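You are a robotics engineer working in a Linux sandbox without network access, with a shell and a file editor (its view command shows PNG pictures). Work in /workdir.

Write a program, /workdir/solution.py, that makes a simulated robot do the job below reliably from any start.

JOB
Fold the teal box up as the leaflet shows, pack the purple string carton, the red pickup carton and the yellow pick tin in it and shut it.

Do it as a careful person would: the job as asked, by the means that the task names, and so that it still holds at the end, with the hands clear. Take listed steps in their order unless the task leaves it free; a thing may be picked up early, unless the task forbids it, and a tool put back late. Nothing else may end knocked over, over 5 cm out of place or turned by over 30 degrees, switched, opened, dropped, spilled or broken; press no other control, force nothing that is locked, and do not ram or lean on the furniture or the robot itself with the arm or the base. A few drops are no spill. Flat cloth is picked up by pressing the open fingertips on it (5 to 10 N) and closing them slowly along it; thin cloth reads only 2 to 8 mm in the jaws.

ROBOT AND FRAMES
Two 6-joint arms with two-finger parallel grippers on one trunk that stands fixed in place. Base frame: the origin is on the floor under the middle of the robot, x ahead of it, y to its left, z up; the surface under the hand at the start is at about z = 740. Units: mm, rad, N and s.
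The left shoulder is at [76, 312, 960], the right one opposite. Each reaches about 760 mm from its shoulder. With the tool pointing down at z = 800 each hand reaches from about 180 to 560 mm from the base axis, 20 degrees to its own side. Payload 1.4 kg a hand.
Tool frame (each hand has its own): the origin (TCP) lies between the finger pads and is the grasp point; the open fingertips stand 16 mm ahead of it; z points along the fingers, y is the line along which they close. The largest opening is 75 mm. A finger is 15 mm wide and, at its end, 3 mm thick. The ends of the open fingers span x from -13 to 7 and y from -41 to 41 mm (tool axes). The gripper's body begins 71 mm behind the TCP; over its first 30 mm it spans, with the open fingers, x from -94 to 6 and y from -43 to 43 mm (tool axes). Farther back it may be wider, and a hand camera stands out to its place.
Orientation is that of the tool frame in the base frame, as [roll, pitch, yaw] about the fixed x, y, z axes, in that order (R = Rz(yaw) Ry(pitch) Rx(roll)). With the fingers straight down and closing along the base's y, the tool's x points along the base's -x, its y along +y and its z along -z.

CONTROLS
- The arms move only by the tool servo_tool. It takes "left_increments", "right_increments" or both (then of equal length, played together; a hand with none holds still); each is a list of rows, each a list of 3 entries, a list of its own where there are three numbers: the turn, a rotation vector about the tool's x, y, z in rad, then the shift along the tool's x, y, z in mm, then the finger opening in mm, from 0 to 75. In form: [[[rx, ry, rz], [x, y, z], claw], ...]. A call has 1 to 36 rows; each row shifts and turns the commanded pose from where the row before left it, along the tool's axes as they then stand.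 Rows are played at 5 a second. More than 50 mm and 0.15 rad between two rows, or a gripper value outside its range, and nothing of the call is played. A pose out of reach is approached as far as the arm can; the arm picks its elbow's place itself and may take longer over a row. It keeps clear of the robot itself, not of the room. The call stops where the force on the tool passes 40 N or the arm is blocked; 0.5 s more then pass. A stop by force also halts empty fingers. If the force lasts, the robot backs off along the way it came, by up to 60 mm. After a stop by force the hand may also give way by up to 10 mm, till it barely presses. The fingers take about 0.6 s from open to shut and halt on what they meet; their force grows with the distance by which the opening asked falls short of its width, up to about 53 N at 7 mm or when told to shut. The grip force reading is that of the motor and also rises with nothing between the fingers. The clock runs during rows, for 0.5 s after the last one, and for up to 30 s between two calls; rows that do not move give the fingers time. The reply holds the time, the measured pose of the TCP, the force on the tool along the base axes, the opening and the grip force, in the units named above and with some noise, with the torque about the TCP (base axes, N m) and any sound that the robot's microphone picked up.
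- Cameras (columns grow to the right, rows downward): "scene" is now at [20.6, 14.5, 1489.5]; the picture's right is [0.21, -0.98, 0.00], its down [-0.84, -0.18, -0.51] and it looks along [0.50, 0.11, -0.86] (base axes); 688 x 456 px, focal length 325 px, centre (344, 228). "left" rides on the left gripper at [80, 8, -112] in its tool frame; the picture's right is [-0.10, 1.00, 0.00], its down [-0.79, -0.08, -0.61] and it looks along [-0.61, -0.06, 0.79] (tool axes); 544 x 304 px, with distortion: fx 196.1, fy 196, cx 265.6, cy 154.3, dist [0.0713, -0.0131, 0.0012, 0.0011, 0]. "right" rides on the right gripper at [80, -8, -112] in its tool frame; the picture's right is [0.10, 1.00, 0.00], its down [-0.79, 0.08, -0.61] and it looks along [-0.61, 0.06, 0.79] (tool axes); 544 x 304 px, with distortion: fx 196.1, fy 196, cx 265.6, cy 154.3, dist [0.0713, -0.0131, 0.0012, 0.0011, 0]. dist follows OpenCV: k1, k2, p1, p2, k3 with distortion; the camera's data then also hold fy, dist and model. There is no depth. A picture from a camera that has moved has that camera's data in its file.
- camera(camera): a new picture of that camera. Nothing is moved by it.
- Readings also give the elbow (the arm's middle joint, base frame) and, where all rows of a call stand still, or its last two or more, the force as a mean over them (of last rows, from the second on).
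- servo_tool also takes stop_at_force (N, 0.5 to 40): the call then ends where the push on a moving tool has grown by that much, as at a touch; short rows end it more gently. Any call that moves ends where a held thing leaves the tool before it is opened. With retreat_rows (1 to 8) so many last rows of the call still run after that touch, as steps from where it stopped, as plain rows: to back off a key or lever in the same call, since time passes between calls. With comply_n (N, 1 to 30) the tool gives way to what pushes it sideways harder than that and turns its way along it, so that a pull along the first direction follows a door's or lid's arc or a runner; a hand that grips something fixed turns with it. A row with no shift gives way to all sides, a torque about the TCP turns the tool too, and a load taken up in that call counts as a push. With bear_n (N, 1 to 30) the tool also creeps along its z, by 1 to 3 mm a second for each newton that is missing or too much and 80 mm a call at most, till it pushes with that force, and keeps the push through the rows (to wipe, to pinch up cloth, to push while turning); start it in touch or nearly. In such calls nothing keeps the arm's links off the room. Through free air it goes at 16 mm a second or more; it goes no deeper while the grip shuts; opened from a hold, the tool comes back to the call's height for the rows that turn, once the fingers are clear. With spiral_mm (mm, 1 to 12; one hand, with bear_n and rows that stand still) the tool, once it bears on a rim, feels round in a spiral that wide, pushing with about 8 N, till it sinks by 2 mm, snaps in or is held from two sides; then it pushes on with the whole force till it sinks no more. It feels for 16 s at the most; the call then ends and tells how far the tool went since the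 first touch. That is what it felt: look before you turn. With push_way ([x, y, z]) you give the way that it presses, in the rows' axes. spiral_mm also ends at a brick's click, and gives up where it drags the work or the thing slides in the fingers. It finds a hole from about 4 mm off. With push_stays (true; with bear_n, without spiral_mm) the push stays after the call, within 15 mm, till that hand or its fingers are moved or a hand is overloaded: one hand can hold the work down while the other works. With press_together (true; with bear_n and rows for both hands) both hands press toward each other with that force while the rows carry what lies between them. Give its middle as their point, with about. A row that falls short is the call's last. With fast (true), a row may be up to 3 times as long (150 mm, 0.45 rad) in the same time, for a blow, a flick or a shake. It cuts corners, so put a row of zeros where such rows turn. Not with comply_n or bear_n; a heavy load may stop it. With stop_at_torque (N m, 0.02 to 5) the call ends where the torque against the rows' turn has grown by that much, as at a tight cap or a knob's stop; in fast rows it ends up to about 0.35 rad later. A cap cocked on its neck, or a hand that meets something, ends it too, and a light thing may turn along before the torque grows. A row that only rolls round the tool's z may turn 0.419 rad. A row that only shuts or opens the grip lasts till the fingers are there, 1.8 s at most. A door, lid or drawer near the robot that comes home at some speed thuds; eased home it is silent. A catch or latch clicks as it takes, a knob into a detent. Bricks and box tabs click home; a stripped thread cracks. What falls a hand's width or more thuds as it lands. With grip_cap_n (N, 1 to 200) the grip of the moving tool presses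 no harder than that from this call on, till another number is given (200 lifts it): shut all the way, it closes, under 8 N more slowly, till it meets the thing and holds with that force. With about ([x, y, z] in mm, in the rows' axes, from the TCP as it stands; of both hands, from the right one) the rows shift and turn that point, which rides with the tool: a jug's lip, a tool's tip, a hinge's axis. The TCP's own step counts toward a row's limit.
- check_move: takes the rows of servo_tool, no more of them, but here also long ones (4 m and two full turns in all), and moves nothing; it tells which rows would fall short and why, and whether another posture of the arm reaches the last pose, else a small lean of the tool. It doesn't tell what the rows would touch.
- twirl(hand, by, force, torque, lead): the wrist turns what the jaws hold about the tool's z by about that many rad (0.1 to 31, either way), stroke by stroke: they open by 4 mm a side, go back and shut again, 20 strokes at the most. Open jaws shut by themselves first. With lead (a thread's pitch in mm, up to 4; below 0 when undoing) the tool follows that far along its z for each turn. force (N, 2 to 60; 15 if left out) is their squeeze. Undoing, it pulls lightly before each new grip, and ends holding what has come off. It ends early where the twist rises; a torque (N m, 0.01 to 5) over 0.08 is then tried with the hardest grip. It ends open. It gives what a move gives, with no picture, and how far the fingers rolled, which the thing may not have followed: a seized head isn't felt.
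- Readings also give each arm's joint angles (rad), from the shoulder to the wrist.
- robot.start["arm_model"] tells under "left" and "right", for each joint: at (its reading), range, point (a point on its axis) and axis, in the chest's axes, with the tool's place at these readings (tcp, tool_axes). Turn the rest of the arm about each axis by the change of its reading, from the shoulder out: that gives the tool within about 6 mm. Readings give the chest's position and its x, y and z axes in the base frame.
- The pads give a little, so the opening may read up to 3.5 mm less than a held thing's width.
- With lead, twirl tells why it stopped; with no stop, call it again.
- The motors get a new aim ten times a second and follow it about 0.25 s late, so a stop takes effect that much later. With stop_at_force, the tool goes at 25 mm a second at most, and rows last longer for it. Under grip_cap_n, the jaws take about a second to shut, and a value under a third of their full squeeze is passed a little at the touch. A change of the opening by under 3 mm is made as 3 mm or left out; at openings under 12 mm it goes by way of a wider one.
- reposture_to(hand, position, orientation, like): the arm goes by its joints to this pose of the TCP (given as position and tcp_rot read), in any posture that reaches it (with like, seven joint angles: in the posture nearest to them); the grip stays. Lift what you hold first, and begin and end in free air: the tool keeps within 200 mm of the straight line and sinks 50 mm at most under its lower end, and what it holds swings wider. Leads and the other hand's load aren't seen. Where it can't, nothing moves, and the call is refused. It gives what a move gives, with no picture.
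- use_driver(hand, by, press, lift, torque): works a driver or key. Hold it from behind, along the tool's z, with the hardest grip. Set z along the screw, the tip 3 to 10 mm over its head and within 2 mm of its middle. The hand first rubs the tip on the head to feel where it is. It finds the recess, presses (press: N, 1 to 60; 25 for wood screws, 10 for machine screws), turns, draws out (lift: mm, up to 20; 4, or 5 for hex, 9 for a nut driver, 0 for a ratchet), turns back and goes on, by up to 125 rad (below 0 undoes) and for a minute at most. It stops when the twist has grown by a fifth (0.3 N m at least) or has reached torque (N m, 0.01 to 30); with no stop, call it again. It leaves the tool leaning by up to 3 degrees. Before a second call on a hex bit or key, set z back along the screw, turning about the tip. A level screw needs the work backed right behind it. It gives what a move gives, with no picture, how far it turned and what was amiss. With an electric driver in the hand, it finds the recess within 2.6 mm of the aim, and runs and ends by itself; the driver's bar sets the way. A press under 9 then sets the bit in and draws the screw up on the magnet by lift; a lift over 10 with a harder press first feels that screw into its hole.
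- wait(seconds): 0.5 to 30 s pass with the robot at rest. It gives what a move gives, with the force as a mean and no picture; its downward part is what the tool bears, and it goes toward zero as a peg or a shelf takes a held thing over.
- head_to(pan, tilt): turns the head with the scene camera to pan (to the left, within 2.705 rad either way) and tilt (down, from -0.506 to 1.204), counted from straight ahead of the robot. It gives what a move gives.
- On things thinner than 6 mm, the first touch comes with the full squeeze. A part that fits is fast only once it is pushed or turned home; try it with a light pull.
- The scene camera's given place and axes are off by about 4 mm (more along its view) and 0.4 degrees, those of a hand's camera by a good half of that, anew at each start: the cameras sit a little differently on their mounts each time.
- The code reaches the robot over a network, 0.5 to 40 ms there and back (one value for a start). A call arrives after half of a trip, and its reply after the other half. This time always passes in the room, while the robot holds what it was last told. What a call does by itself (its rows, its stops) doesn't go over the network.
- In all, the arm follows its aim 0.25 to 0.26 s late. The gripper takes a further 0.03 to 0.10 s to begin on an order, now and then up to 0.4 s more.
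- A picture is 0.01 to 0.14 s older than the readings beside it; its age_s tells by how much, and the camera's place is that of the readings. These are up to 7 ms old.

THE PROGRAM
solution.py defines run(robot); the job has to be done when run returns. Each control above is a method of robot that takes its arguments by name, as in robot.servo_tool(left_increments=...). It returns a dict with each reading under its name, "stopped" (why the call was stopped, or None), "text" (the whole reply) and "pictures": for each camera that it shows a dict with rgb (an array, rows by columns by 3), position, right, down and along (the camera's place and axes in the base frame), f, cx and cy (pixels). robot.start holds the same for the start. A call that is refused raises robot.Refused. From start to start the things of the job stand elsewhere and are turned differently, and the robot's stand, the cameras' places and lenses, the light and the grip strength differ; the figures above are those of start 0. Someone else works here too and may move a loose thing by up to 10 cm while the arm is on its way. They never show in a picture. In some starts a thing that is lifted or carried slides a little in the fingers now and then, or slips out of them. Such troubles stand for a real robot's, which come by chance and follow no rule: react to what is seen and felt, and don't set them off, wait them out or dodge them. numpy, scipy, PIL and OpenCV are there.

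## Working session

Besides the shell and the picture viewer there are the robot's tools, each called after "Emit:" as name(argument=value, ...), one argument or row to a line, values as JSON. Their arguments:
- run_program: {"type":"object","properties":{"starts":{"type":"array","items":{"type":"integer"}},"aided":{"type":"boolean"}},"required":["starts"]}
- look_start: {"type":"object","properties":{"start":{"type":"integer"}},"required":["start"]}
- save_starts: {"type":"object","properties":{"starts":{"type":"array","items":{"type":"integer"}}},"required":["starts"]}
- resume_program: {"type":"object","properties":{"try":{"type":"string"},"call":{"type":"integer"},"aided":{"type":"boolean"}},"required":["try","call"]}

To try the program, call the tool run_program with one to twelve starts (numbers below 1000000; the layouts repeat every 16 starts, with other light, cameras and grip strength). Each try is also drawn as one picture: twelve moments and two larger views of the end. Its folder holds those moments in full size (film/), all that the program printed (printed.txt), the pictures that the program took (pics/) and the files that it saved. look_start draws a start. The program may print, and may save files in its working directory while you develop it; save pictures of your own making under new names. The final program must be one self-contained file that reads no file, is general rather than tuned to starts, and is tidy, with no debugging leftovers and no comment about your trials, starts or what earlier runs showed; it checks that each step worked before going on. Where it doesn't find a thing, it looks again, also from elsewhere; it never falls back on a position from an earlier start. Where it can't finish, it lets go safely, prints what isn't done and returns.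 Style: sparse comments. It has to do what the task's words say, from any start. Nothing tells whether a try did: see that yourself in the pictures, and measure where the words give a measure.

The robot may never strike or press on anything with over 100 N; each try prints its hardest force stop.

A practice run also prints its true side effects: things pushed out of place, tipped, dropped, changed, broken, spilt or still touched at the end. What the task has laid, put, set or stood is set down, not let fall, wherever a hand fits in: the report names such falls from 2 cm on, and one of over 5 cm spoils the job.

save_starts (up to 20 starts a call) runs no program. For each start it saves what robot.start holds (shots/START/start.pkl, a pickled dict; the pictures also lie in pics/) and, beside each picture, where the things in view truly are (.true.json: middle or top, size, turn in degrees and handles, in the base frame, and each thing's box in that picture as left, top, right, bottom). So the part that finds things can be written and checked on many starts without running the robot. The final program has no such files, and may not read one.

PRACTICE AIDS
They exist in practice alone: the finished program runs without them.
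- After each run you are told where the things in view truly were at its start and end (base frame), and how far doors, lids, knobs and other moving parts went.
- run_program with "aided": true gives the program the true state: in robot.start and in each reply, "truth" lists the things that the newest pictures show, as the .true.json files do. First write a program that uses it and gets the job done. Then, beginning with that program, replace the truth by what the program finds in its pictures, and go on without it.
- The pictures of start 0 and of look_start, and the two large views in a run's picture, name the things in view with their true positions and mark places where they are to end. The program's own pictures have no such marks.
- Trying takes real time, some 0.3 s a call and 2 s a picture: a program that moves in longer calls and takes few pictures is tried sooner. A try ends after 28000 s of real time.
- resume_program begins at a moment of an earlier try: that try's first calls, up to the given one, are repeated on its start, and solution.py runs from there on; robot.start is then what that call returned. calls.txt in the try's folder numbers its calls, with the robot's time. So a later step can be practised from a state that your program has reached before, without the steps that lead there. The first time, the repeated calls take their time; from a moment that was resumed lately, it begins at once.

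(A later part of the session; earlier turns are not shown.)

Emit:
run_program(
  starts=[1,2,3,4,5,6,7,8,10,12,13,14],
  aided=true,
)

```text
start 1: the program ran to its end; ended at 1022 s after 448 calls; force stops 0; side effects: none; picture: runs/079_start1/film.png
truly, at the start (base frame, mm): teal box middle [424.0, -125.0, 741.0], turned -177.0 degrees; purple string carton middle [483.0, 184.0, 750.0], turned -95.0 degrees; teal box inside top [424.0, -127.0, 743.0], turned -177.0 degrees; red pickup carton middle [396.0, 186.0, 753.0], turned -102.0 degrees; yellow pick tin middle [656.0, 148.0, 749.0], turned -2.0 degrees; teal box right side middle [296.0, -132.0, 741.0], turned to -0.0 degrees (shut 90.0, open 0.0); teal box right front ear middle [290.0, -14.0, 741.0], turned to -0.0 degrees (shut 90.0, open 0.0); teal box right back ear middle [302.0, -249.0, 741.0], turned to 0.0 degrees (shut 90.0, open 0.0); teal box front wall middle [418.0, -7.0, 741.0], turned to -0.0 degrees (shut 90.0, open 0.0); teal box wall top middle [416.0, 23.0, 741.0], turned to -0.0 degrees (shut 90.0, open 0.0); teal box inner wall middle [415.0, 52.0, 741.0], turned to -0.0 degrees (shut 90.0, open 0.0); teal box back wall middle [430.0, -243.0, 741.0], turned to -0.0 degrees (shut 90.0, open 0.0); caddy middle [500.0, 440.0, 756.0], turned -90.0 degrees; teal box right lid wing middle [318.0, -366.0, 741.0], turned to 0.0 degrees (shut 90.0, open 0.0); teal box left side middle [552.0, -118.0, 741.0], turned to 0.0 degrees (shut 90.0, open 0.0); teal box left front ear middle [546.0, -1.0, 741.0], turned to -0.0 degrees (shut 90.0, open 0.0)
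truly, at the end (base frame, mm): yellow pick tin middle [399.0, -69.0, 752.0], turned -9.0 degrees; caddy middle [500.0, 440.0, 756.0], turned -90.0 degrees; teal box back wall middle [424.0, -183.0, 768.0], turned to 87.7 degrees (shut 90.0, open 0.0)
truly, parts that move: teal box right side turns from 90 (shut) to 0 (open) degrees: -0 at the start, -4.2 to 147.6 on the way, 89.7 at the end; teal box right front ear turns from 90 (shut) to 0 (open) degrees: -0 at the start, -30.8 to 148.6 on the way, 89.6 at the end; teal box right back ear turns from 90 (shut) to 0 (open) degrees: 0 at the start, -30.8 to 149.9 on the way, 89.7 at the end; teal box front wall turns from 90 (shut) to 0 (open) degrees: -0 at the start, -3.1 to 90.6 on the way, 89.5 at the end; teal box wall top turns from 90 (shut) to 0 (open) degrees: -0 at the start, -0 to 97.4 on the way, 81.4 at the end; teal box inner wall turns from 90 (shut) to 0 (open) degrees: -0 at the start, -0 to 109.6 on the way, 97.7 at the end; teal box back wall turns from 90 (shut) to 0 (open) degrees: -0 at the start, -2.1 to 90.5 on the way, 87.7 at the end; teal box right lid wing turns from 90 (shut) to 0 (open) degrees: 0 at the start, 0 to 153 on the way, 89.1 at the end

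start 2: the program ran to its end; ended at 116 s after 57 calls; force stops 0; side effects: none; picture: runs/079_start2/film.png
truly, at the start (base frame, mm): teal box middle [418.0, -189.0, 741.0], turned 163.0 degrees; purple string carton middle [600.0, 76.0, 750.0], turned 0.0 degrees; teal box inside top [418.0, -191.0, 743.0], turned 163.0 degrees; red pickup carton middle [455.0, 86.0, 753.0], turned 3.0 degrees; yellow pick tin middle [401.0, 172.0, 749.0], turned -155.0 degrees; teal box right side middle [296.0, -151.0, 741.0], turned to 0.0 degrees (shut 90.0, open 0.0); teal box right front ear middle [331.0, -39.0, 741.0], turned to -0.0 degrees (shut 90.0, open 0.0); teal box right back ear middle [261.0, -263.0, 741.0], turned to 0.0 degrees (shut 90.0, open 0.0); teal box back wall middle [383.0, -302.0, 741.0], turned to -0.0 degrees (shut 90.0, open 0.0); teal box inner wall middle [471.0, -20.0, 741.0], turned to -0.0 degrees (shut 90.0, open 0.0); teal box wall top middle [462.0, -48.0, 741.0], turned to -0.0 degrees (shut 90.0, open 0.0); teal box front wall middle [453.0, -76.0, 741.0], turned to -0.0 degrees (shut 90.0, open 0.0); teal box right lid wing middle [236.0, -378.0, 741.0], turned to 0.0 degrees (shut 90.0, open 0.0); caddy middle [450.0, 340.0, 756.0], turned -90.0 degrees; teal box lid middle [349.0, -410.0, 741.0], turned to 0.0 degrees (shut 90.0, open 0.0); teal box left side middle [541.0, -227.0, 741.0], turned to 0.0 degrees (shut 90.0, open 0.0)
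truly, at the end (base frame, mm): teal box middle [379.0, -180.0, 742.0], turned 171.0 degrees; purple string carton middle [600.0, 76.0, 750.0], turned 0.0 degrees; teal box inside top [379.0, -181.0, 743.0], turned 171.0 degrees; red pickup carton middle [455.0, 86.0, 753.0], turned 3.0 degrees; yellow pick tin middle [401.0, 172.0, 749.0], turned -155.0 degrees; teal box right lid wing middle [225.0, -392.0, 741.0], turned to 0.0 degrees (shut 90.0, open 0.0); teal box lid middle [342.0, -408.0, 742.0], turned to 0.0 degrees (shut 90.0, open 0.0); teal box right back ear middle [234.0, -275.0, 742.0], turned to 0.0 degrees (shut 90.0, open 0.0); teal box lid flap middle [324.0, -515.0, 742.0], turned to 0.0 degrees (shut 90.0, open 0.0); teal box back wall middle [360.0, -296.0, 742.0], turned to -0.0 degrees (shut 90.0, open 0.0); teal box left lid wing middle [457.0, -431.0, 742.0], turned to 0.0 degrees (shut 90.0, open 0.0); teal box right side middle [253.0, -159.0, 742.0], turned to 0.0 degrees (shut 90.0, open 0.0); teal box left back ear middle [486.0, -317.0, 742.0], turned to 0.1 degrees (shut 90.0, open 0.0); caddy middle [450.0, 340.0, 756.0], turned -90.0 degrees; teal box left side middle [506.0, -201.0, 742.0], turned to -0.1 degrees (shut 90.0, open 0.0); teal box right front ear middle [272.0, -43.0, 742.0], turned to 0.0 degrees (shut 90.0, open 0.0)
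truly, parts that move: teal box right side turns from 90 (shut) to 0 (open) degrees: 0 at the start, 0 to 0 on the way, 0 at the end; teal box right front ear turns from 90 (shut) to 0 (open) degrees: -0 at the start, -0 to -0 on the way, 0 at the end; teal box right back ear turns from 90 (shut) to 0 (open) degrees: 0 at the start, 0 to 0 on the way, 0 at the end; teal box back wall turns from 90 (shut) to 0 (open) degrees: -0 at the start, -0 to -0 on the way, -0 at the end; teal box inner wall turns from 90 (shut) to 0 (open) degrees: -0 at the start, -0 to -0 on the way, 0 at the end; teal box wall top turns from 90 (shut) to 0 (open) degrees: -0 at the start, -0 to -0 on the way, 0 at the end; teal box front wall turns from 90 (shut) to 0 (open) degrees: -0 at the start, -0 to -0 on the way, 0 at the end; teal box right lid wing turns from 90 (shut) to 0 (open) degrees: 0 at the start, 0 to 0 on the way, 0 at the end
gave up at lay the blank out a pose was out of reach

start 3: the program ran to its end; ended at 122 s after 58 calls; force stops 0; side effects: none; picture: runs/079_start3/film.png
truly, at the start (base frame, mm): teal box middle [361.0, -186.0, 741.0], turned 174.0 degrees; purple string carton middle [429.0, 146.0, 750.0], turned 104.0 degrees; teal box inside top [361.0, -188.0, 743.0], turned 174.0 degrees; red pickup carton middle [255.0, 42.0, 753.0], turned 66.0 degrees; yellow pick tin middle [274.0, 173.0, 749.0], turned 62.0 degrees; teal box right side middle [234.0, -173.0, 741.0], turned to 0.0 degrees (shut 90.0, open 0.0); teal box front wall middle [373.0, -68.0, 741.0], turned to -0.0 degrees (shut 90.0, open 0.0); teal box right front ear middle [246.0, -56.0, 741.0], turned to -0.0 degrees (shut 90.0, open 0.0); teal box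 wall top middle [377.0, -39.0, 741.0], turned to -0.0 degrees (shut 90.0, open 0.0); teal box inner wall middle [380.0, -9.0, 741.0], turned to -0.0 degrees (shut 90.0, open 0.0); teal box back wall middle [349.0, -304.0, 741.0], turned to -0.0 degrees (shut 90.0, open 0.0); teal box right back ear middle [222.0, -290.0, 741.0], turned to 0.0 degrees (shut 90.0, open 0.0); teal box left side middle [489.0, -199.0, 741.0], turned to 0.0 degrees (shut 90.0, open 0.0); teal box left front ear middle [501.0, -82.0, 741.0], turned to -0.0 degrees (shut 90.0, open 0.0); teal box left back ear middle [476.0, -316.0, 741.0], turned to 0.0 degrees (shut 90.0, open 0.0); teal box lid middle [337.0, -416.0, 741.0], turned to 0.0 degrees (shut 90.0, open 0.0)
truly, at the end (base frame, mm): teal box middle [316.0, -242.0, 741.0], turned -180.0 degrees; purple string carton middle [429.0, 146.0, 750.0], turned 104.0 degrees; teal box inside top [316.0, -244.0, 743.0], turned -180.0 degrees; red pickup carton middle [255.0, 42.0, 753.0], turned 66.0 degrees; yellow pick tin middle [274.0, 173.0, 749.0], turned 62.0 degrees; teal box right lid wing middle [198.0, -477.0, 741.0], turned to 0.0 degrees (shut 90.0, open 0.0); teal box lid middle [316.0, -473.0, 741.0], turned to 0.0 degrees (shut 90.0, open 0.0); teal box lid flap middle [316.0, -582.0, 742.0], turned to 0.0 degrees (shut 90.0, open 0.0); teal box right back ear middle [188.0, -359.0, 742.0], turned to 0.0 degrees (shut 90.0, open 0.0); teal box back wall middle [316.0, -360.0, 741.0], turned to -0.0 degrees (shut 90.0, open 0.0); teal box left lid wing middle [434.0, -477.0, 742.0], turned to 0.0 degrees (shut 90.0, open 0.0); caddy middle [400.0, 340.0, 756.0], turned -90.0 degrees; teal box left back ear middle [444.0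, -359.0, 742.0], turned to 0.0 degrees (shut 90.0, open 0.0); teal box right side middle [188.0, -242.0, 742.0], turned to 0.0 degrees (shut 90.0, open 0.0); teal box left side middle [444.0, -242.0, 741.0], turned to -0.0 degrees (shut 90.0, open 0.0)
truly, parts that move: teal box right side turns from 90 (shut) to 0 (open) degrees: 0 at the start, 0 to 0 on the way, 0 at the end; teal box front wall turns from 90 (shut) to 0 (open) degrees: -0 at the start, -0 to -0 on the way, 0 at the end; teal box right front ear turns from 90 (shut) to 0 (open) degrees: -0 at the start, -0 to -0 on the way, 0 at the end; teal box wall top turns from 90 (shut) to 0 (open) degrees: -0 at the start, -0 to -0 on the way, -0 at the end; teal box inner wall turns from 90 (shut) to 0 (open) degrees: -0 at the start, -0 to -0 on the way, -0 at the end; teal box back wall turns from 90 (shut) to 0 (open) degrees: -0 at the start, -0 to -0 on the way, -0 at the end; teal box right back ear turns from 90 (shut) to 0 (open) degrees: 0 at the start, 0 to 0 on the way, 0 at the end; teal box left side turns from 90 (shut) to 0 (open) degrees: 0 at the start, 0 to 0 on the way, -0 at the end
gave up at lay the blank out the blank cannot be pushed

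start 4: the program ran to its end; ended at 416 s after 176 calls; force stops 0; side effects: order box inner is still touched; picture: runs/079_start4/film.png
truly, at the start (base frame, mm): teal box middle [490.0, -215.0, 741.0], turned 159.0 degrees; purple string carton middle [501.0, 70.0, 750.0], turned 39.0 degrees; teal box inside top [490.0, -217.0, 743.0], turned 159.0 degrees; red pickup carton middle [354.0, 7.0, 753.0], turned -75.0 degrees; yellow pick tin middle [645.0, 39.0, 749.0], turned 64.0 degrees; teal box right side middle [371.0, -169.0, 741.0], turned to 0.0 degrees (shut 90.0, open 0.0); teal box right back ear middle [328.0, -278.0, 741.0], turned to 0.0 degrees (shut 90.0, open 0.0); teal box right front ear middle [413.0, -59.0, 741.0], turned to -0.0 degrees (shut 90.0, open 0.0); teal box back wall middle [447.0, -325.0, 741.0], turned to -0.0 degrees (shut 90.0, open 0.0); teal box right lid wing middle [295.0, -391.0, 741.0], turned to 0.0 degrees (shut 90.0, open 0.0); teal box front wall middle [533.0, -105.0, 741.0], turned to -0.0 degrees (shut 90.0, open 0.0); teal box wall top middle [544.0, -77.0, 741.0], turned to -0.0 degrees (shut 90.0, open 0.0); teal box lid middle [406.0, -431.0, 741.0], turned to 0.0 degrees (shut 90.0, open 0.0); teal box inner wall middle [555.0, -50.0, 741.0], turned to -0.0 degrees (shut 90.0, open 0.0); teal box left side middle [610.0, -262.0, 741.0], turned to 0.0 degrees (shut 90.0, open 0.0); teal box left back ear middle [567.0, -371.0, 741.0], turned to 0.0 degrees (shut 90.0, open 0.0)
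truly, at the end (base frame, mm): teal box middle [389.0, -277.0, 742.0], turned 180.0 degrees; purple string carton middle [501.0, 70.0, 750.0], turned 39.0 degrees; teal box inside top [389.0, -278.0, 743.0], turned 180.0 degrees; red pickup carton middle [354.0, 7.0, 753.0], turned -75.0 degrees; yellow pick tin middle [645.0, 39.0, 749.0], turned 64.0 degrees; teal box inner wall middle [389.0, -103.0, 756.0], turned to 23.1 degrees (shut 90.0, open 0.0); teal box right front ear middle [315.0, -187.0, 770.0], turned to 87.1 degrees (shut 90.0, open 0.0); teal box wall top middle [389.0, -129.0, 742.0], turned to 8.0 degrees (shut 90.0, open 0.0); teal box front wall middle [389.0, -158.0, 741.0], turned to 0.0 degrees (shut 90.0, open 0.0); teal box right side middle [286.0, -276.0, 768.0], turned to 86.0 degrees (shut 90.0, open 0.0); teal box left front ear middle [501.0, -161.0, 768.0], turned to -19.7 degrees (shut 90.0, open 0.0); teal box left side middle [491.0, -277.0, 768.0], turned to 89.4 degrees (shut 90.0, open 0.0); teal box right back ear middle [279.0, -393.0, 768.0], turned to -13.5 degrees (shut 90.0, open 0.0); teal box back wall middle [389.0, -395.0, 742.0], turned to -0.2 degrees (shut 90.0, open 0.0); teal box left back ear middle [501.0, -393.0, 768.0], turned to -19.9 degrees (shut 90.0, open 0.0); teal box right lid wing middle [271.0, -511.0, 742.0], turned to 0.0 degrees (shut 90.0, open 0.0)
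truly, parts that move: teal box right side turns from 90 (shut) to 0 (open) degrees: 0 at the start, -5.4 to 148.3 on the way, 86 at the end; teal box right back ear turns from 90 (shut) to 0 (open) degrees: 0 at the start, -29 to 2.1 on the way, -13.5 at the end; teal box right front ear turns from 90 (shut) to 0 (open) degrees: -0 at the start, -28.6 to 149.1 on the way, 87.1 at the end; teal box back wall turns from 90 (shut) to 0 (open) degrees: -0 at the start, -1.3 to 3 on the way, -0.2 at the end; teal box right lid wing turns from 90 (shut) to 0 (open) degrees: 0 at the start, 0 to 0.1 on the way, 0 at the end; teal box front wall turns from 90 (shut) to 0 (open) degrees: -0 at the start, -1.2 to 9.5 on the way, 0 at the end; teal box wall top turns from 90 (shut) to 0 (open) degrees: -0 at the start, -0 to 13.2 on the way, 8 at the end; teal box lid turns from 90 (shut) to 0 (open) degrees: 0 at the start, 0 to 1.1 on the way, 0.1 at the end
gave up at fold the near front ear in the right hand has missed the card

start 5: the program ran to its end; ended at 1185 s after 492 calls; force stops 0; side effects: order box lid is still touched; order box flap is still touched; picture: runs/079_start5/film.png
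truly, at the start (base frame, mm): teal box middle [392.0, -227.0, 741.0], turned -180.0 degrees; purple string carton middle [423.0, 123.0, 750.0], turned -4.0 degrees; teal box inside top [392.0, -229.0, 743.0], turned -180.0 degrees; red pickup carton middle [362.0, 28.0, 753.0], turned 9.0 degrees; yellow pick tin middle [598.0, 86.0, 749.0], turned -66.0 degrees; teal box front wall middle [392.0, -109.0, 741.0], turned to -0.0 degrees (shut 90.0, open 0.0); teal box wall top middle [392.0, -79.0, 741.0], turned to -0.0 degrees (shut 90.0, open 0.0); teal box right side middle [264.0, -227.0, 741.0], turned to 0.0 degrees (shut 90.0, open 0.0); teal box right front ear middle [264.0, -110.0, 741.0], turned to -0.0 degrees (shut 90.0, open 0.0); teal box inner wall middle [392.0, -49.0, 741.0], turned to -0.0 degrees (shut 90.0, open 0.0); teal box left side middle [520.0, -227.0, 741.0], turned to 0.0 degrees (shut 90.0, open 0.0); teal box left front ear middle [520.0, -109.0, 741.0], turned to -0.0 degrees (shut 90.0, open 0.0); teal box back wall middle [392.0, -345.0, 741.0], turned to -0.0 degrees (shut 90.0, open 0.0); teal box right back ear middle [264.0, -345.0, 741.0], turned to 0.0 degrees (shut 90.0, open 0.0); teal box left back ear middle [520.0, -344.0, 741.0], turned to 0.0 degrees (shut 90.0, open 0.0); caddy middle [450.0, 290.0, 756.0], turned -90.0 degrees
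truly, at the end (base frame, mm): teal box middle [421.0, -38.0, 741.0], turned 179.0 degrees; purple string carton middle [425.0, -93.0, 753.0], turned -2.0 degrees; teal box inside top [421.0, -40.0, 743.0], turned 179.0 degrees; red pickup carton middle [467.0, -18.0, 756.0], turned -2.0 degrees; yellow pick tin middle [382.0, -22.0, 752.0], turned -2.0 degrees; teal box back wall middle [420.0, -140.0, 766.0], turned to 67.1 degrees (shut 90.0, open 0.0); teal box lid middle [420.0, -103.0, 862.0], turned to 56.5 degrees (shut 90.0, open 0.0); teal box lid flap middle [421.0, -36.0, 923.0], turned to 87.6 degrees (shut 90.0, open 0.0); teal box left back ear middle [492.0, -129.0, 768.0], turned to 88.1 degrees (shut 90.0, open 0.0); teal box right back ear middle [347.0, -126.0, 768.0], turned to 87.9 degrees (shut 90.0, open 0.0); teal box left lid wing middle [518.0, -85.0, 854.0], turned to 89.7 degrees (shut 90.0, open 0.0); teal box right lid wing middle [323.0, -82.0, 854.0], turned to 89.2 degrees (shut 90.0, open 0.0); teal box wall top middle [423.0, 50.0, 795.0], turned to 86.4 degrees (shut 90.0, open 0.0); teal box left side middle [523.0, -40.0, 768.0], turned to 89.6 degrees (shut 90.0, open 0.0); teal box right side middle [319.0, -37.0, 768.0], turned to 89.1 degrees (shut 90.0, open 0.0); teal box inner wall middle [423.0, 46.0, 769.0], turned to 92.8 degrees (shut 90.0, open 0.0)
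truly, parts that move: teal box front wall turns from 90 (shut) to 0 (open) degrees: -0 at the start, -1.2 to 90.7 on the way, 89.5 at the end; teal box wall top turns from 90 (shut) to 0 (open) degrees: -0 at the start, -0 to 97.7 on the way, 86.4 at the end; teal box right side turns from 90 (shut) to 0 (open) degrees: 0 at the start, -4.1 to 147.7 on the way, 89.1 at the end; teal box right front ear turns from 90 (shut) to 0 (open) degrees: -0 at the start, -31.7 to 149.7 on the way, 89.6 at the end; teal box inner wall turns from 90 (shut) to 0 (open) degrees: -0 at the start, -0 to 99.7 on the way, 92.8 at the end; teal box left side turns from 90 (shut) to 0 (open) degrees: 0 at the start, 0 to 150 on the way, 89.6 at the end; teal box left front ear turns from 90 (shut) to 0 (open) degrees: -0 at the start, -36.1 to 149.5 on the way, 89.6 at the end; teal box back wall turns from 90 (shut) to 0 (open) degrees: -0 at the start, -2.6 to 90.5 on the way, 67.1 at the end
gave up at shut the lid the flap has not gone in

start 6: the program ran to its end; ended at 1150 s after 487 calls; force stops 0; side effects: order box lid is still touched; order box flap is still touched; picture: runs/079_start6/film.png
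truly, at the start (base frame, mm): teal box middle [343.0, -217.0, 741.0], turned -172.0 degrees; purple string carton middle [590.0, 100.0, 750.0], turned -137.0 degrees; teal box inside top [343.0, -219.0, 743.0], turned -172.0 degrees; red pickup carton middle [430.0, 142.0, 753.0], turned 91.0 degrees; yellow pick tin middle [475.0, 29.0, 749.0], turned 32.0 degrees; caddy middle [400.0, 340.0, 756.0], turned -90.0 degrees; teal box front wall middle [327.0, -100.0, 741.0], turned to -0.0 degrees (shut 90.0, open 0.0); teal box wall top middle [323.0, -70.0, 741.0], turned to -0.0 degrees (shut 90.0, open 0.0); teal box right front ear middle [200.0, -118.0, 741.0], turned to -0.0 degrees (shut 90.0, open 0.0); teal box right side middle [216.0, -234.0, 741.0], turned to 0.0 degrees (shut 90.0, open 0.0); teal box inner wall middle [319.0, -41.0, 741.0], turned to -0.0 degrees (shut 90.0, open 0.0); teal box left front ear middle [454.0, -84.0, 741.0], turned to -0.0 degrees (shut 90.0, open 0.0); teal box left side middle [470.0, -200.0, 741.0], turned to 0.0 degrees (shut 90.0, open 0.0); teal box back wall middle [358.0, -335.0, 741.0], turned to -0.0 degrees (shut 90.0, open 0.0); teal box right back ear middle [231.0, -351.0, 741.0], turned to 0.0 degrees (shut 90.0, open 0.0); teal box left back ear middle [485.0, -317.0, 741.0], turned to 0.0 degrees (shut 90.0, open 0.0)
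truly, at the end (base frame, mm): teal box middle [425.0, -79.0, 741.0], turned 174.0 degrees; red pickup carton middle [462.0, -61.0, 756.0], turned 172.0 degrees; yellow pick tin middle [385.0, -58.0, 752.0], turned -8.0 degrees; teal box back wall middle [415.0, -173.0, 768.0], turned to 84.1 degrees (shut 90.0, open 0.0); teal box lid middle [423.0, -101.0, 837.0], turned to 66.3 degrees (shut 90.0, open 0.0); teal box wall top middle [435.0, 9.0, 795.0], turned to 81.1 degrees (shut 90.0, open 0.0); teal box right lid wing middle [328.0, -77.0, 821.0], turned to 89.8 degrees (shut 90.0, open 0.0); teal box inner wall middle [434.0, 5.0, 769.0], turned to 98.0 degrees (shut 90.0, open 0.0); teal box front wall middle [435.0, 12.0, 768.0], turned to 89.5 degrees (shut 90.0, open 0.0); teal box right side middle [324.0, -68.0, 768.0], turned to 88.9 degrees (shut 90.0, open 0.0); teal box left side middle [526.0, -90.0, 768.0], turned to 88.9 degrees (shut 90.0, open 0.0); box leaflet middle [683.0, -300.0, 873.0], turned -94.0 degrees; caddy middle [400.0, 340.0, 756.0], turned -90.0 degrees
truly, parts that move: teal box front wall turns from 90 (shut) to 0 (open) degrees: -0 at the start, -1.6 to 90.6 on the way, 89.5 at the end; teal box wall top turns from 90 (shut) to 0 (open) degrees: -0 at the start, -0 to 97.5 on the way, 81.1 at the end; teal box right front ear turns from 90 (shut) to 0 (open) degrees: -0 at the start, -27.8 to 149 on the way, 89.6 at the end; teal box right side turns from 90 (shut) to 0 (open) degrees: 0 at the start, -5.3 to 147.8 on the way, 88.9 at the end; teal box inner wall turns from 90 (shut) to 0 (open) degrees: -0 at the start, -1.3 to 109.1 on the way, 98 at the end; teal box left front ear turns from 90 (shut) to 0 (open) degrees: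 -0 at the start, -34.8 to 150 on the way, 89.6 at the end; teal box left side turns from 90 (shut) to 0 (open) degrees: 0 at the start, 0 to 149.7 on the way, 88.9 at the end; teal box back wall turns from 90 (shut) to 0 (open) degrees: -0 at the start, -1.7 to 90.5 on the way, 84.1 at the end
gave up at shut the lid the flap has not gone in

start 7: the program ran to its end; ended at 966 s after 406 calls; force stops 0; side effects: none; picture: runs/079_start7/film.png
truly, at the start (base frame, mm): teal box middle [412.0, -72.0, 741.0], turned 179.0 degrees; purple string carton middle [459.0, 192.0, 750.0], turned 60.0 degrees; teal box inside top [412.0, -74.0, 743.0], turned 179.0 degrees; red pickup carton middle [355.0, 230.0, 753.0], turned 75.0 degrees; yellow pick tin middle [587.0, 153.0, 749.0], turned -84.0 degrees; teal box right side middle [283.0, -71.0, 741.0], turned to 0.0 degrees (shut 90.0, open 0.0); teal box right back ear middle [283.0, -188.0, 741.0], turned to 0.0 degrees (shut 90.0, open 0.0); teal box back wall middle [411.0, -190.0, 741.0], turned to -0.0 degrees (shut 90.0, open 0.0); teal box right front ear middle [285.0, 47.0, 741.0], turned to -0.0 degrees (shut 90.0, open 0.0); teal box right lid wing middle [292.0, -306.0, 741.0], turned to 0.0 degrees (shut 90.0, open 0.0); teal box front wall middle [413.0, 46.0, 741.0], turned to -0.0 degrees (shut 90.0, open 0.0); teal box lid middle [409.0, -303.0, 741.0], turned to 0.0 degrees (shut 90.0, open 0.0); teal box wall top middle [413.0, 76.0, 741.0], turned to -0.0 degrees (shut 90.0, open 0.0); teal box left side middle [540.0, -73.0, 741.0], turned to 0.0 degrees (shut 90.0, open 0.0); teal box inner wall middle [413.0, 106.0, 741.0], turned to -0.0 degrees (shut 90.0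, open 0.0); teal box left back ear middle [539.0, -191.0, 741.0], turned to 0.0 degrees (shut 90.0, open 0.0)
truly, at the end (base frame, mm): yellow pick tin middle [392.0, -92.0, 752.0], turned -4.0 degrees; caddy middle [450.0, 440.0, 756.0], turned -90.0 degrees; teal box right back ear middle [353.0, -200.0, 768.0], turned to 89.5 degrees (shut 90.0, open 0.0); teal box back wall middle [425.0, -210.0, 768.0], turned to 87.5 degrees (shut 90.0, open 0.0)
truly, parts that move: teal box right side turns from 90 (shut) to 0 (open) degrees: 0 at the start, -4.3 to 147.9 on the way, 89.7 at the end; teal box right back ear turns from 90 (shut) to 0 (open) degrees: 0 at the start, -27.8 to 149.1 on the way, 89.5 at the end; teal box back wall turns from 90 (shut) to 0 (open) degrees: -0 at the start, -2.2 to 90.5 on the way, 87.5 at the end; teal box right front ear turns from 90 (shut) to 0 (open) degrees: -0 at the start, -27.8 to 149.1 on the way, 89.6 at the end; teal box right lid wing turns from 90 (shut) to 0 (open) degrees: 0 at the start, 0 to 152.2 on the way, 89.8 at the end; teal box front wall turns from 90 (shut) to 0 (open) degrees: -0 at the start, -0.1 to 90.6 on the way, 89.5 at the end; teal box lid turns from 90 (shut) to 0 (open) degrees: 0 at the start, -1.4 to 91.3 on the way, 91.3 at the end; teal box wall top turns from 90 (shut) to 0 (open) degrees: -0 at the start, -0 to 96.9 on the way, 85 at the end

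start 8: the program ran to its end; ended at 531 s after 212 calls; force stops 0; side effects: order box inner is still touched; picture: runs/079_start8/film.png
truly, at the start (base frame, mm): teal box middle [491.0, -193.0, 741.0], turned -165.0 degrees; purple string carton middle [517.0, 121.0, 750.0], turned -96.0 degrees; teal box inside top [492.0, -195.0, 743.0], turned -165.0 degrees; red pickup carton middle [403.0, 125.0, 753.0], turned -91.0 degrees; yellow pick tin middle [664.0, 6.0, 749.0], turned 178.0 degrees; teal box right side middle [368.0, -227.0, 741.0], turned to 0.0 degrees (shut 90.0, open 0.0); teal box right front ear middle [337.0, -114.0, 741.0], turned to -0.0 degrees (shut 90.0, open 0.0); teal box right back ear middle [399.0, -341.0, 741.0], turned to 0.0 degrees (shut 90.0, open 0.0); teal box inner wall middle [444.0, -22.0, 741.0], turned to -0.0 degrees (shut 90.0, open 0.0); teal box front wall middle [460.0, -79.0, 741.0], turned to -0.0 degrees (shut 90.0, open 0.0); teal box wall top middle [452.0, -50.0, 741.0], turned to -0.0 degrees (shut 90.0, open 0.0); teal box back wall middle [523.0, -307.0, 741.0], turned to -0.0 degrees (shut 90.0, open 0.0); teal box right lid wing middle [440.0, -451.0, 741.0], turned to 0.0 degrees (shut 90.0, open 0.0); teal box left side middle [615.0, -159.0, 741.0], turned to 0.0 degrees (shut 90.0, open 0.0); teal box left front ear middle [583.0, -46.0, 741.0], turned to -0.0 degrees (shut 90.0, open 0.0); teal box lid middle [553.0, -416.0, 741.0], turned to 0.0 degrees (shut 90.0, open 0.0)
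truly, at the end (base frame, mm): teal box middle [401.0, -220.0, 741.0], turned 179.0 degrees; purple string carton middle [517.0, 121.0, 750.0], turned -96.0 degrees; teal box inside top [401.0, -222.0, 743.0], turned 179.0 degrees; red pickup carton middle [403.0, 125.0, 753.0], turned -91.0 degrees; yellow pick tin middle [664.0, 6.0, 749.0], turned 178.0 degrees; teal box inner wall middle [404.0, -52.0, 762.0], turned to 40.5 degrees (shut 90.0, open 0.0); teal box right back ear middle [325.0, -309.0, 770.0], turned to 86.9 degrees (shut 90.0, open 0.0); teal box wall top middle [403.0, -72.0, 742.0], turned to 9.0 degrees (shut 90.0, open 0.0); teal box front wall middle [403.0, -102.0, 741.0], turned to -0.0 degrees (shut 90.0, open 0.0); teal box back wall middle [399.0, -339.0, 741.0], turned to -0.0 degrees (shut 90.0, open 0.0); teal box right lid wing middle [280.0, -453.0, 741.0], turned to -0.0 degrees (shut 90.0, open 0.0); teal box right front ear middle [328.0, -129.0, 770.0], turned to 86.9 degrees (shut 90.0, open 0.0); teal box left front ear middle [477.0, -131.0, 770.0], turned to 85.9 degrees (shut 90.0, open 0.0); teal box right side middle [298.0, -219.0, 768.0], turned to 85.7 degrees (shut 90.0, open 0.0); teal box lid middle [397.0, -452.0, 741.0], turned to 0.0 degrees (shut 90.0, open 0.0); teal box left back ear middle [474.0, -312.0, 770.0], turned to 86.0 degrees (shut 90.0, open 0.0)
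truly, parts that move: teal box right side turns from 90 (shut) to 0 (open) degrees: 0 at the start, -4 to 148 on the way, 85.7 at the end; teal box right front ear turns from 90 (shut) to 0 (open) degrees: -0 at the start, -27.8 to 149.2 on the way, 86.9 at the end; teal box right back ear turns from 90 (shut) to 0 (open) degrees: 0 at the start, -27.8 to 148.7 on the way, 86.9 at the end; teal box inner wall turns from 90 (shut) to 0 (open) degrees: -0 at the start, -0 to 41.2 on the way, 40.5 at the end; teal box front wall turns from 90 (shut) to 0 (open) degrees: -0 at the start, -1.2 to 9.2 on the way, -0 at the end; teal box wall top turns from 90 (shut) to 0 (open) degrees: -0 at the start, -0 to 13.3 on the way, 9 at the end; teal box back wall turns from 90 (shut) to 0 (open) degrees: -0 at the start, -1.4 to 4.2 on the way, -0 at the end; teal box right lid wing turns from 90 (shut) to 0 (open) degrees: 0 at the start, 0 to 0 on the way, -0 at the end
gave up at fold the near back ear in the right hand has missed the card

start 10: the program ran to its end; ended at 931 s after 394 calls; force stops 0; side effects: none; picture: runs/079_start10/film.png
truly, at the start (base frame, mm): teal box middle [467.0, -90.0, 741.0], turned 157.0 degrees; purple string carton middle [458.0, 285.0, 750.0], turned 90.0 degrees; teal box inside top [466.0, -92.0, 743.0], turned 157.0 degrees; red pickup carton middle [363.0, 221.0, 753.0], turned -100.0 degrees; yellow pick tin middle [609.0, 233.0, 749.0], turned 47.0 degrees; teal box right back ear middle [303.0, -148.0, 741.0], turned to 0.0 degrees (shut 90.0, open 0.0); teal box right side middle [349.0, -40.0, 741.0], turned to 0.0 degrees (shut 90.0, open 0.0); teal box back wall middle [420.0, -199.0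, 741.0], turned to -0.0 degrees (shut 90.0, open 0.0); teal box right lid wing middle [266.0, -260.0, 741.0], turned to 0.0 degrees (shut 90.0, open 0.0); teal box right front ear middle [395.0, 68.0, 741.0], turned to -0.0 degrees (shut 90.0, open 0.0); teal box lid middle [376.0, -303.0, 741.0], turned to -0.0 degrees (shut 90.0, open 0.0); teal box front wall middle [513.0, 18.0, 741.0], turned to -0.0 degrees (shut 90.0, open 0.0); teal box wall top middle [525.0, 46.0, 741.0], turned to -0.0 degrees (shut 90.0, open 0.0); teal box left back ear middle [538.0, -249.0, 741.0], turned to 0.0 degrees (shut 90.0, open 0.0); teal box left side middle [585.0, -141.0, 741.0], turned to 0.0 degrees (shut 90.0, open 0.0); teal box inner wall middle [537.0, 73.0, 741.0], turned to -0.0 degrees (shut 90.0, open 0.0)
truly, at the end (base frame, mm): yellow pick tin middle [387.0, -96.0, 752.0], turned -4.0 degrees; caddy middle [500.0, 490.0, 756.0], turned -90.0 degrees; teal box back wall middle [419.0, -215.0, 768.0], turned to 87.5 degrees (shut 90.0, open 0.0)
truly, parts that move: teal box right back ear turns from 90 (shut) to 0 (open) degrees: 0 at the start, -27.9 to 149.3 on the way, 89.5 at the end; teal box right side turns from 90 (shut) to 0 (open) degrees: 0 at the start, -7 to 146.4 on the way, 89.9 at the end; teal box back wall turns from 90 (shut) to 0 (open) degrees: -0 at the start, -2.6 to 90.5 on the way, 87.5 at the end; teal box right lid wing turns from 90 (shut) to 0 (open) degrees: 0 at the start, -1.6 to 151.8 on the way, 88.9 at the end; teal box right front ear turns from 90 (shut) to 0 (open) degrees: -0 at the start, -27.9 to 149.2 on the way, 89.6 at the end; teal box lid turns from 90 (shut) to 0 (open) degrees: -0 at the start, -1.4 to 91.4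 on the way, 91.4 at the end; teal box front wall turns from 90 (shut) to 0 (open) degrees: -0 at the start, -2.3 to 90.6 on the way, 89.5 at the end; teal box wall top turns from 90 (shut) to 0 (open) degrees: -0 at the start, -0 to 98.2 on the way, 83.8 at the end

start 12: the program ran to its end; ended at 716 s after 277 calls; force stops 0; side effects: order box front is still touched; order box inner is still touched; picture: runs/079_start12/film.png
truly, at the start (base frame, mm): teal box middle [385.0, -103.0, 741.0], turned 175.0 degrees; purple string carton middle [433.0, 239.0, 750.0], turned 83.0 degrees; teal box inside top [384.0, -105.0, 743.0], turned 175.0 degrees; red pickup carton middle [308.0, 204.0, 753.0], turned 78.0 degrees; yellow pick tin middle [551.0, 213.0, 749.0], turned -179.0 degrees; teal box right side middle [257.0, -93.0, 741.0], turned to 0.0 degrees (shut 90.0, open 0.0); teal box right back ear middle [248.0, -210.0, 741.0], turned to 0.0 degrees (shut 90.0, open 0.0); teal box back wall middle [375.0, -221.0, 741.0], turned to -0.0 degrees (shut 90.0, open 0.0); teal box right front ear middle [266.0, 24.0, 741.0], turned to -0.0 degrees (shut 90.0, open 0.0); teal box front wall middle [394.0, 15.0, 741.0], turned to -0.0 degrees (shut 90.0, open 0.0); teal box inner wall middle [399.0, 74.0, 741.0], turned to -0.0 degrees (shut 90.0, open 0.0); teal box wall top middle [397.0, 45.0, 741.0], turned to -0.0 degrees (shut 90.0, open 0.0); teal box left side middle [512.0, -113.0, 741.0], turned to 0.0 degrees (shut 90.0, open 0.0); teal box left back ear middle [503.0, -230.0, 741.0], turned to 0.0 degrees (shut 90.0, open 0.0); teal box right lid wing middle [248.0, -328.0, 741.0], turned to 0.0 degrees (shut 90.0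, open 0.0); teal box lid middle [366.0, -334.0, 741.0], turned to 0.0 degrees (shut 90.0, open 0.0)
truly, at the end (base frame, mm): teal box middle [459.0, -143.0, 741.0], turned 125.0 degrees; teal box inside top [458.0, -144.0, 743.0], turned 125.0 degrees; red pickup carton middle [308.0, 204.0, 753.0], turned 78.0 degrees; yellow pick tin middle [551.0, 213.0, 749.0], turned -179.0 degrees; teal box inner wall middle [529.0, -94.0, 769.0], turned to 95.2 degrees (shut 90.0, open 0.0); teal box front wall middle [534.0, -91.0, 768.0], turned to 89.8 degrees (shut 90.0, open 0.0); teal box right front ear middle [490.0, -33.0, 768.0], turned to 89.6 degrees (shut 90.0, open 0.0); teal box wall top middle [532.0, -93.0, 795.0], turned to 85.4 degrees (shut 90.0, open 0.0); teal box right lid wing middle [245.0, -174.0, 840.0], turned to 88.1 degrees (shut 90.0, open 0.0); teal box left front ear middle [573.0, -151.0, 768.0], turned to 89.6 degrees (shut 90.0, open 0.0); teal box right side middle [401.0, -60.0, 768.0], turned to 89.9 degrees (shut 90.0, open 0.0); teal box lid flap middle [225.0, -307.0, 894.0], turned to -0.2 degrees (shut 90.0, open 0.0); teal box lid middle [292.0, -260.0, 822.0], turned to 14.8 degrees (shut 90.0, open 0.0); teal box left side middle [518.0, -226.0, 768.0], turned to 90.0 degrees (shut 90.0, open 0.0); teal box right back ear middle [344.0, -135.0, 768.0], turned to 87.2 degrees (shut 90.0, open 0.0); teal box back wall middle [365.0, -209.0, 753.0], turned to 26.5 degrees (shut 90.0, open 0.0)
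truly, parts that move: teal box right side turns from 90 (shut) to 0 (open) degrees: 0 at the start, -4 to 146.8 on the way, 89.9 at the end; teal box right back ear turns from 90 (shut) to 0 (open) degrees: 0 at the start, -25.8 to 149.3 on the way, 87.2 at the end; teal box back wall turns from 90 (shut) to 0 (open) degrees: -0 at the start, -2 to 90.5 on the way, 26.5 at the end; teal box right front ear turns from 90 (shut) to 0 (open) degrees: -0 at the start, -25.5 to 148.8 on the way, 89.6 at the end; teal box front wall turns from 90 (shut) to 0 (open) degrees: -0 at the start, -1.3 to 90.6 on the way, 89.8 at the end; teal box inner wall turns from 90 (shut) to 0 (open) degrees: -0 at the start, -0 to 109.5 on the way, 95.2 at the end; teal box wall top turns from 90 (shut) to 0 (open) degrees: -0 at the start, -0 to 98 on the way, 85.4 at the end; teal box left side turns from 90 (shut) to 0 (open) degrees: 0 at the start, 0 to 150.7 on the way, 90 at the end
gave up at fold the near wing in the right hand has missed the card

start 13: the program ran to its end; ended at 979 s after 414 calls; force stops 0; side effects: none; picture: runs/079_start13/film.png
truly, at the start (base frame, mm): teal box middle [426.0, -109.0, 741.0], turned 176.0 degrees; purple string carton middle [493.0, 240.0, 750.0], turned 107.0 degrees; teal box inside top [426.0, -111.0, 743.0], turned 176.0 degrees; red pickup carton middle [368.0, 161.0, 753.0], turned 169.0 degrees; yellow pick tin middle [606.0, 185.0, 749.0], turned 130.0 degrees; teal box right side middle [298.0, -100.0, 741.0], turned to 0.0 degrees (shut 90.0, open 0.0); teal box right back ear middle [291.0, -218.0, 741.0], turned to 0.0 degrees (shut 90.0, open 0.0); teal box back wall middle [418.0,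 -227.0, 741.0], turned to -0.0 degrees (shut 90.0, open 0.0); teal box right front ear middle [307.0, 17.0, 741.0], turned to -0.0 degrees (shut 90.0, open 0.0); teal box front wall middle [435.0, 9.0, 741.0], turned to -0.0 degrees (shut 90.0, open 0.0); teal box right lid wing middle [293.0, -335.0, 741.0], turned to 0.0 degrees (shut 90.0, open 0.0); teal box wall top middle [437.0, 39.0, 741.0], turned to -0.0 degrees (shut 90.0, open 0.0); teal box lid middle [410.0, -340.0, 741.0], turned to 0.0 degrees (shut 90.0, open 0.0); teal box inner wall middle [439.0, 68.0, 741.0], turned to -0.0 degrees (shut 90.0, open 0.0); teal box left side middle [554.0, -118.0, 741.0], turned to 0.0 degrees (shut 90.0, open 0.0); teal box left back ear middle [546.0, -235.0, 741.0], turned to 0.0 degrees (shut 90.0, open 0.0)
truly, at the end (base frame, mm): teal box middle [484.0, -244.0, 741.0], turned -116.0 degrees; purple string carton middle [498.0, -194.0, 753.0], turned -116.0 degrees; teal box inside top [485.0, -245.0, 743.0], turned -116.0 degrees; red pickup carton middle [454.0, -170.0, 756.0], turned -116.0 degrees; yellow pick tin middle [419.0, -249.0, 752.0], turned -109.0 degrees; teal box right lid wing middle [517.0, -368.0, 863.0], turned to 90.3 degrees (shut 90.0, open 0.0); caddy middle [450.0, 440.0, 756.0], turned -90.0 degrees; teal box right side middle [440.0, -336.0, 768.0], turned to 90.0 degrees (shut 90.0, open 0.0); teal box lid flap middle [537.0, -270.0, 948.0], turned to 73.9 degrees (shut 90.0, open 0.0); teal box wall top middle [404.0, -206.0, 795.0], turned to 87.1 degrees (shut 90.0, open 0.0); teal box right back ear middle [534.0, -348.0, 768.0], turned to 87.1 degrees (shut 90.0, open 0.0); teal box front wall middle [401.0, -205.0, 768.0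], turned to 89.5 degrees (shut 90.0, open 0.0); teal box lid middle [578.0, -289.0, 865.0], turned to 56.8 degrees (shut 90.0, open 0.0)
truly, parts that move: teal box right side turns from 90 (shut) to 0 (open) degrees: 0 at the start, -4.4 to 146.6 on the way, 90 at the end; teal box right back ear turns from 90 (shut) to 0 (open) degrees: 0 at the start, -27.9 to 149.4 on the way, 87.1 at the end; teal box back wall turns from 90 (shut) to 0 (open) degrees: -0 at the start, -2.8 to 90.5 on the way, 51.2 at the end; teal box right front ear turns from 90 (shut) to 0 (open) degrees: -0 at the start, -27.9 to 148.8 on the way, 89.6 at the end; teal box front wall turns from 90 (shut) to 0 (open) degrees: -0 at the start, -1.9 to 90.6 on the way, 89.5 at the end; teal box right lid wing turns from 90 (shut) to 0 (open) degrees: 0 at the start, 0 to 152.6 on the way, 90.3 at the end; teal box wall top turns from 90 (shut) to 0 (open) degrees: -0 at the start, -0 to 97.7 on the way, 87.1 at the end; teal box lid turns from 90 (shut) to 0 (open) degrees: 0 at the start, -1.6 to 94.5 on the way, 56.8 at the end
gave up at shut the lid the lid stands ajar

start 14: the program ran to its end; ended at 925 s after 384 calls; force stops 0; side effects: none; picture: runs/079_start14/film.png
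truly, at the start (base frame, mm): teal box middle [467.0, -186.0, 741.0], turned 176.0 degrees; purple string carton middle [396.0, 158.0, 750.0], turned -78.0 degrees; teal box inside top [467.0, -187.0, 743.0], turned 176.0 degrees; red pickup carton middle [311.0, 123.0, 753.0], turned -86.0 degrees; yellow pick tin middle [525.0, 174.0, 749.0], turned 151.0 degrees; teal box right side middle [339.0, -176.0, 741.0], turned to 0.0 degrees (shut 90.0, open 0.0); teal box right front ear middle [348.0, -59.0, 741.0], turned to -0.0 degrees (shut 90.0, open 0.0); teal box right back ear middle [331.0, -294.0, 741.0], turned to 0.0 degrees (shut 90.0, open 0.0); teal box inner wall middle [480.0, -9.0, 741.0], turned to -0.0 degrees (shut 90.0, open 0.0); teal box front wall middle [476.0, -68.0, 741.0], turned to -0.0 degrees (shut 90.0, open 0.0); teal box wall top middle [478.0, -38.0, 741.0], turned to -0.0 degrees (shut 90.0, open 0.0); caddy middle [450.0, 390.0, 756.0], turned -90.0 degrees; teal box back wall middle [458.0, -304.0, 741.0], turned to -0.0 degrees (shut 90.0, open 0.0); teal box right lid wing middle [332.0, -411.0, 741.0], turned to 0.0 degrees (shut 90.0, open 0.0); teal box left side middle [595.0, -195.0, 741.0], turned to 0.0 degrees (shut 90.0, open 0.0); teal box left front ear middle [603.0, -78.0, 741.0], turned to -0.0 degrees (shut 90.0, open 0.0)
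truly, at the end (base frame, mm): teal box middle [428.0, -98.0, 741.0], turned 178.0 degrees; purple string carton middle [422.0, -151.0, 753.0], turned -2.0 degrees; yellow pick tin middle [384.0, -77.0, 752.0], turned 180.0 degrees; caddy middle [450.0, 390.0, 756.0], turned -90.0 degrees; teal box back wall middle [425.0, -191.0, 768.0], turned to 87.5 degrees (shut 90.0, open 0.0)
truly, parts that move: teal box right side turns from 90 (shut) to 0 (open) degrees: 0 at the start, -4.1 to 147.2 on the way, 89.2 at the end; teal box right front ear turns from 90 (shut) to 0 (open) degrees: -0 at the start, -26.7 to 148.9 on the way, 89.6 at the end; teal box right back ear turns from 90 (shut) to 0 (open) degrees: 0 at the start, -27 to 149.5 on the way, 89.4 at the end; teal box inner wall turns from 90 (shut) to 0 (open) degrees: -0 at the start, -0 to 109.7 on the way, 97.8 at the end; teal box front wall turns from 90 (shut) to 0 (open) degrees: -0 at the start, -0.7 to 90.5 on the way, 89.5 at the end; teal box wall top turns from 90 (shut) to 0 (open) degrees: -0 at the start, -0 to 97.8 on the way, 81.3 at the end; teal box back wall turns from 90 (shut) to 0 (open) degrees: -0 at the start, -1.9 to 90.5 on the way, 87.5 at the end; teal box right lid wing turns from 90 (shut) to 0 (open) degrees: 0 at the start, 0 to 153.1 on the way, 89.8 at the end
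```

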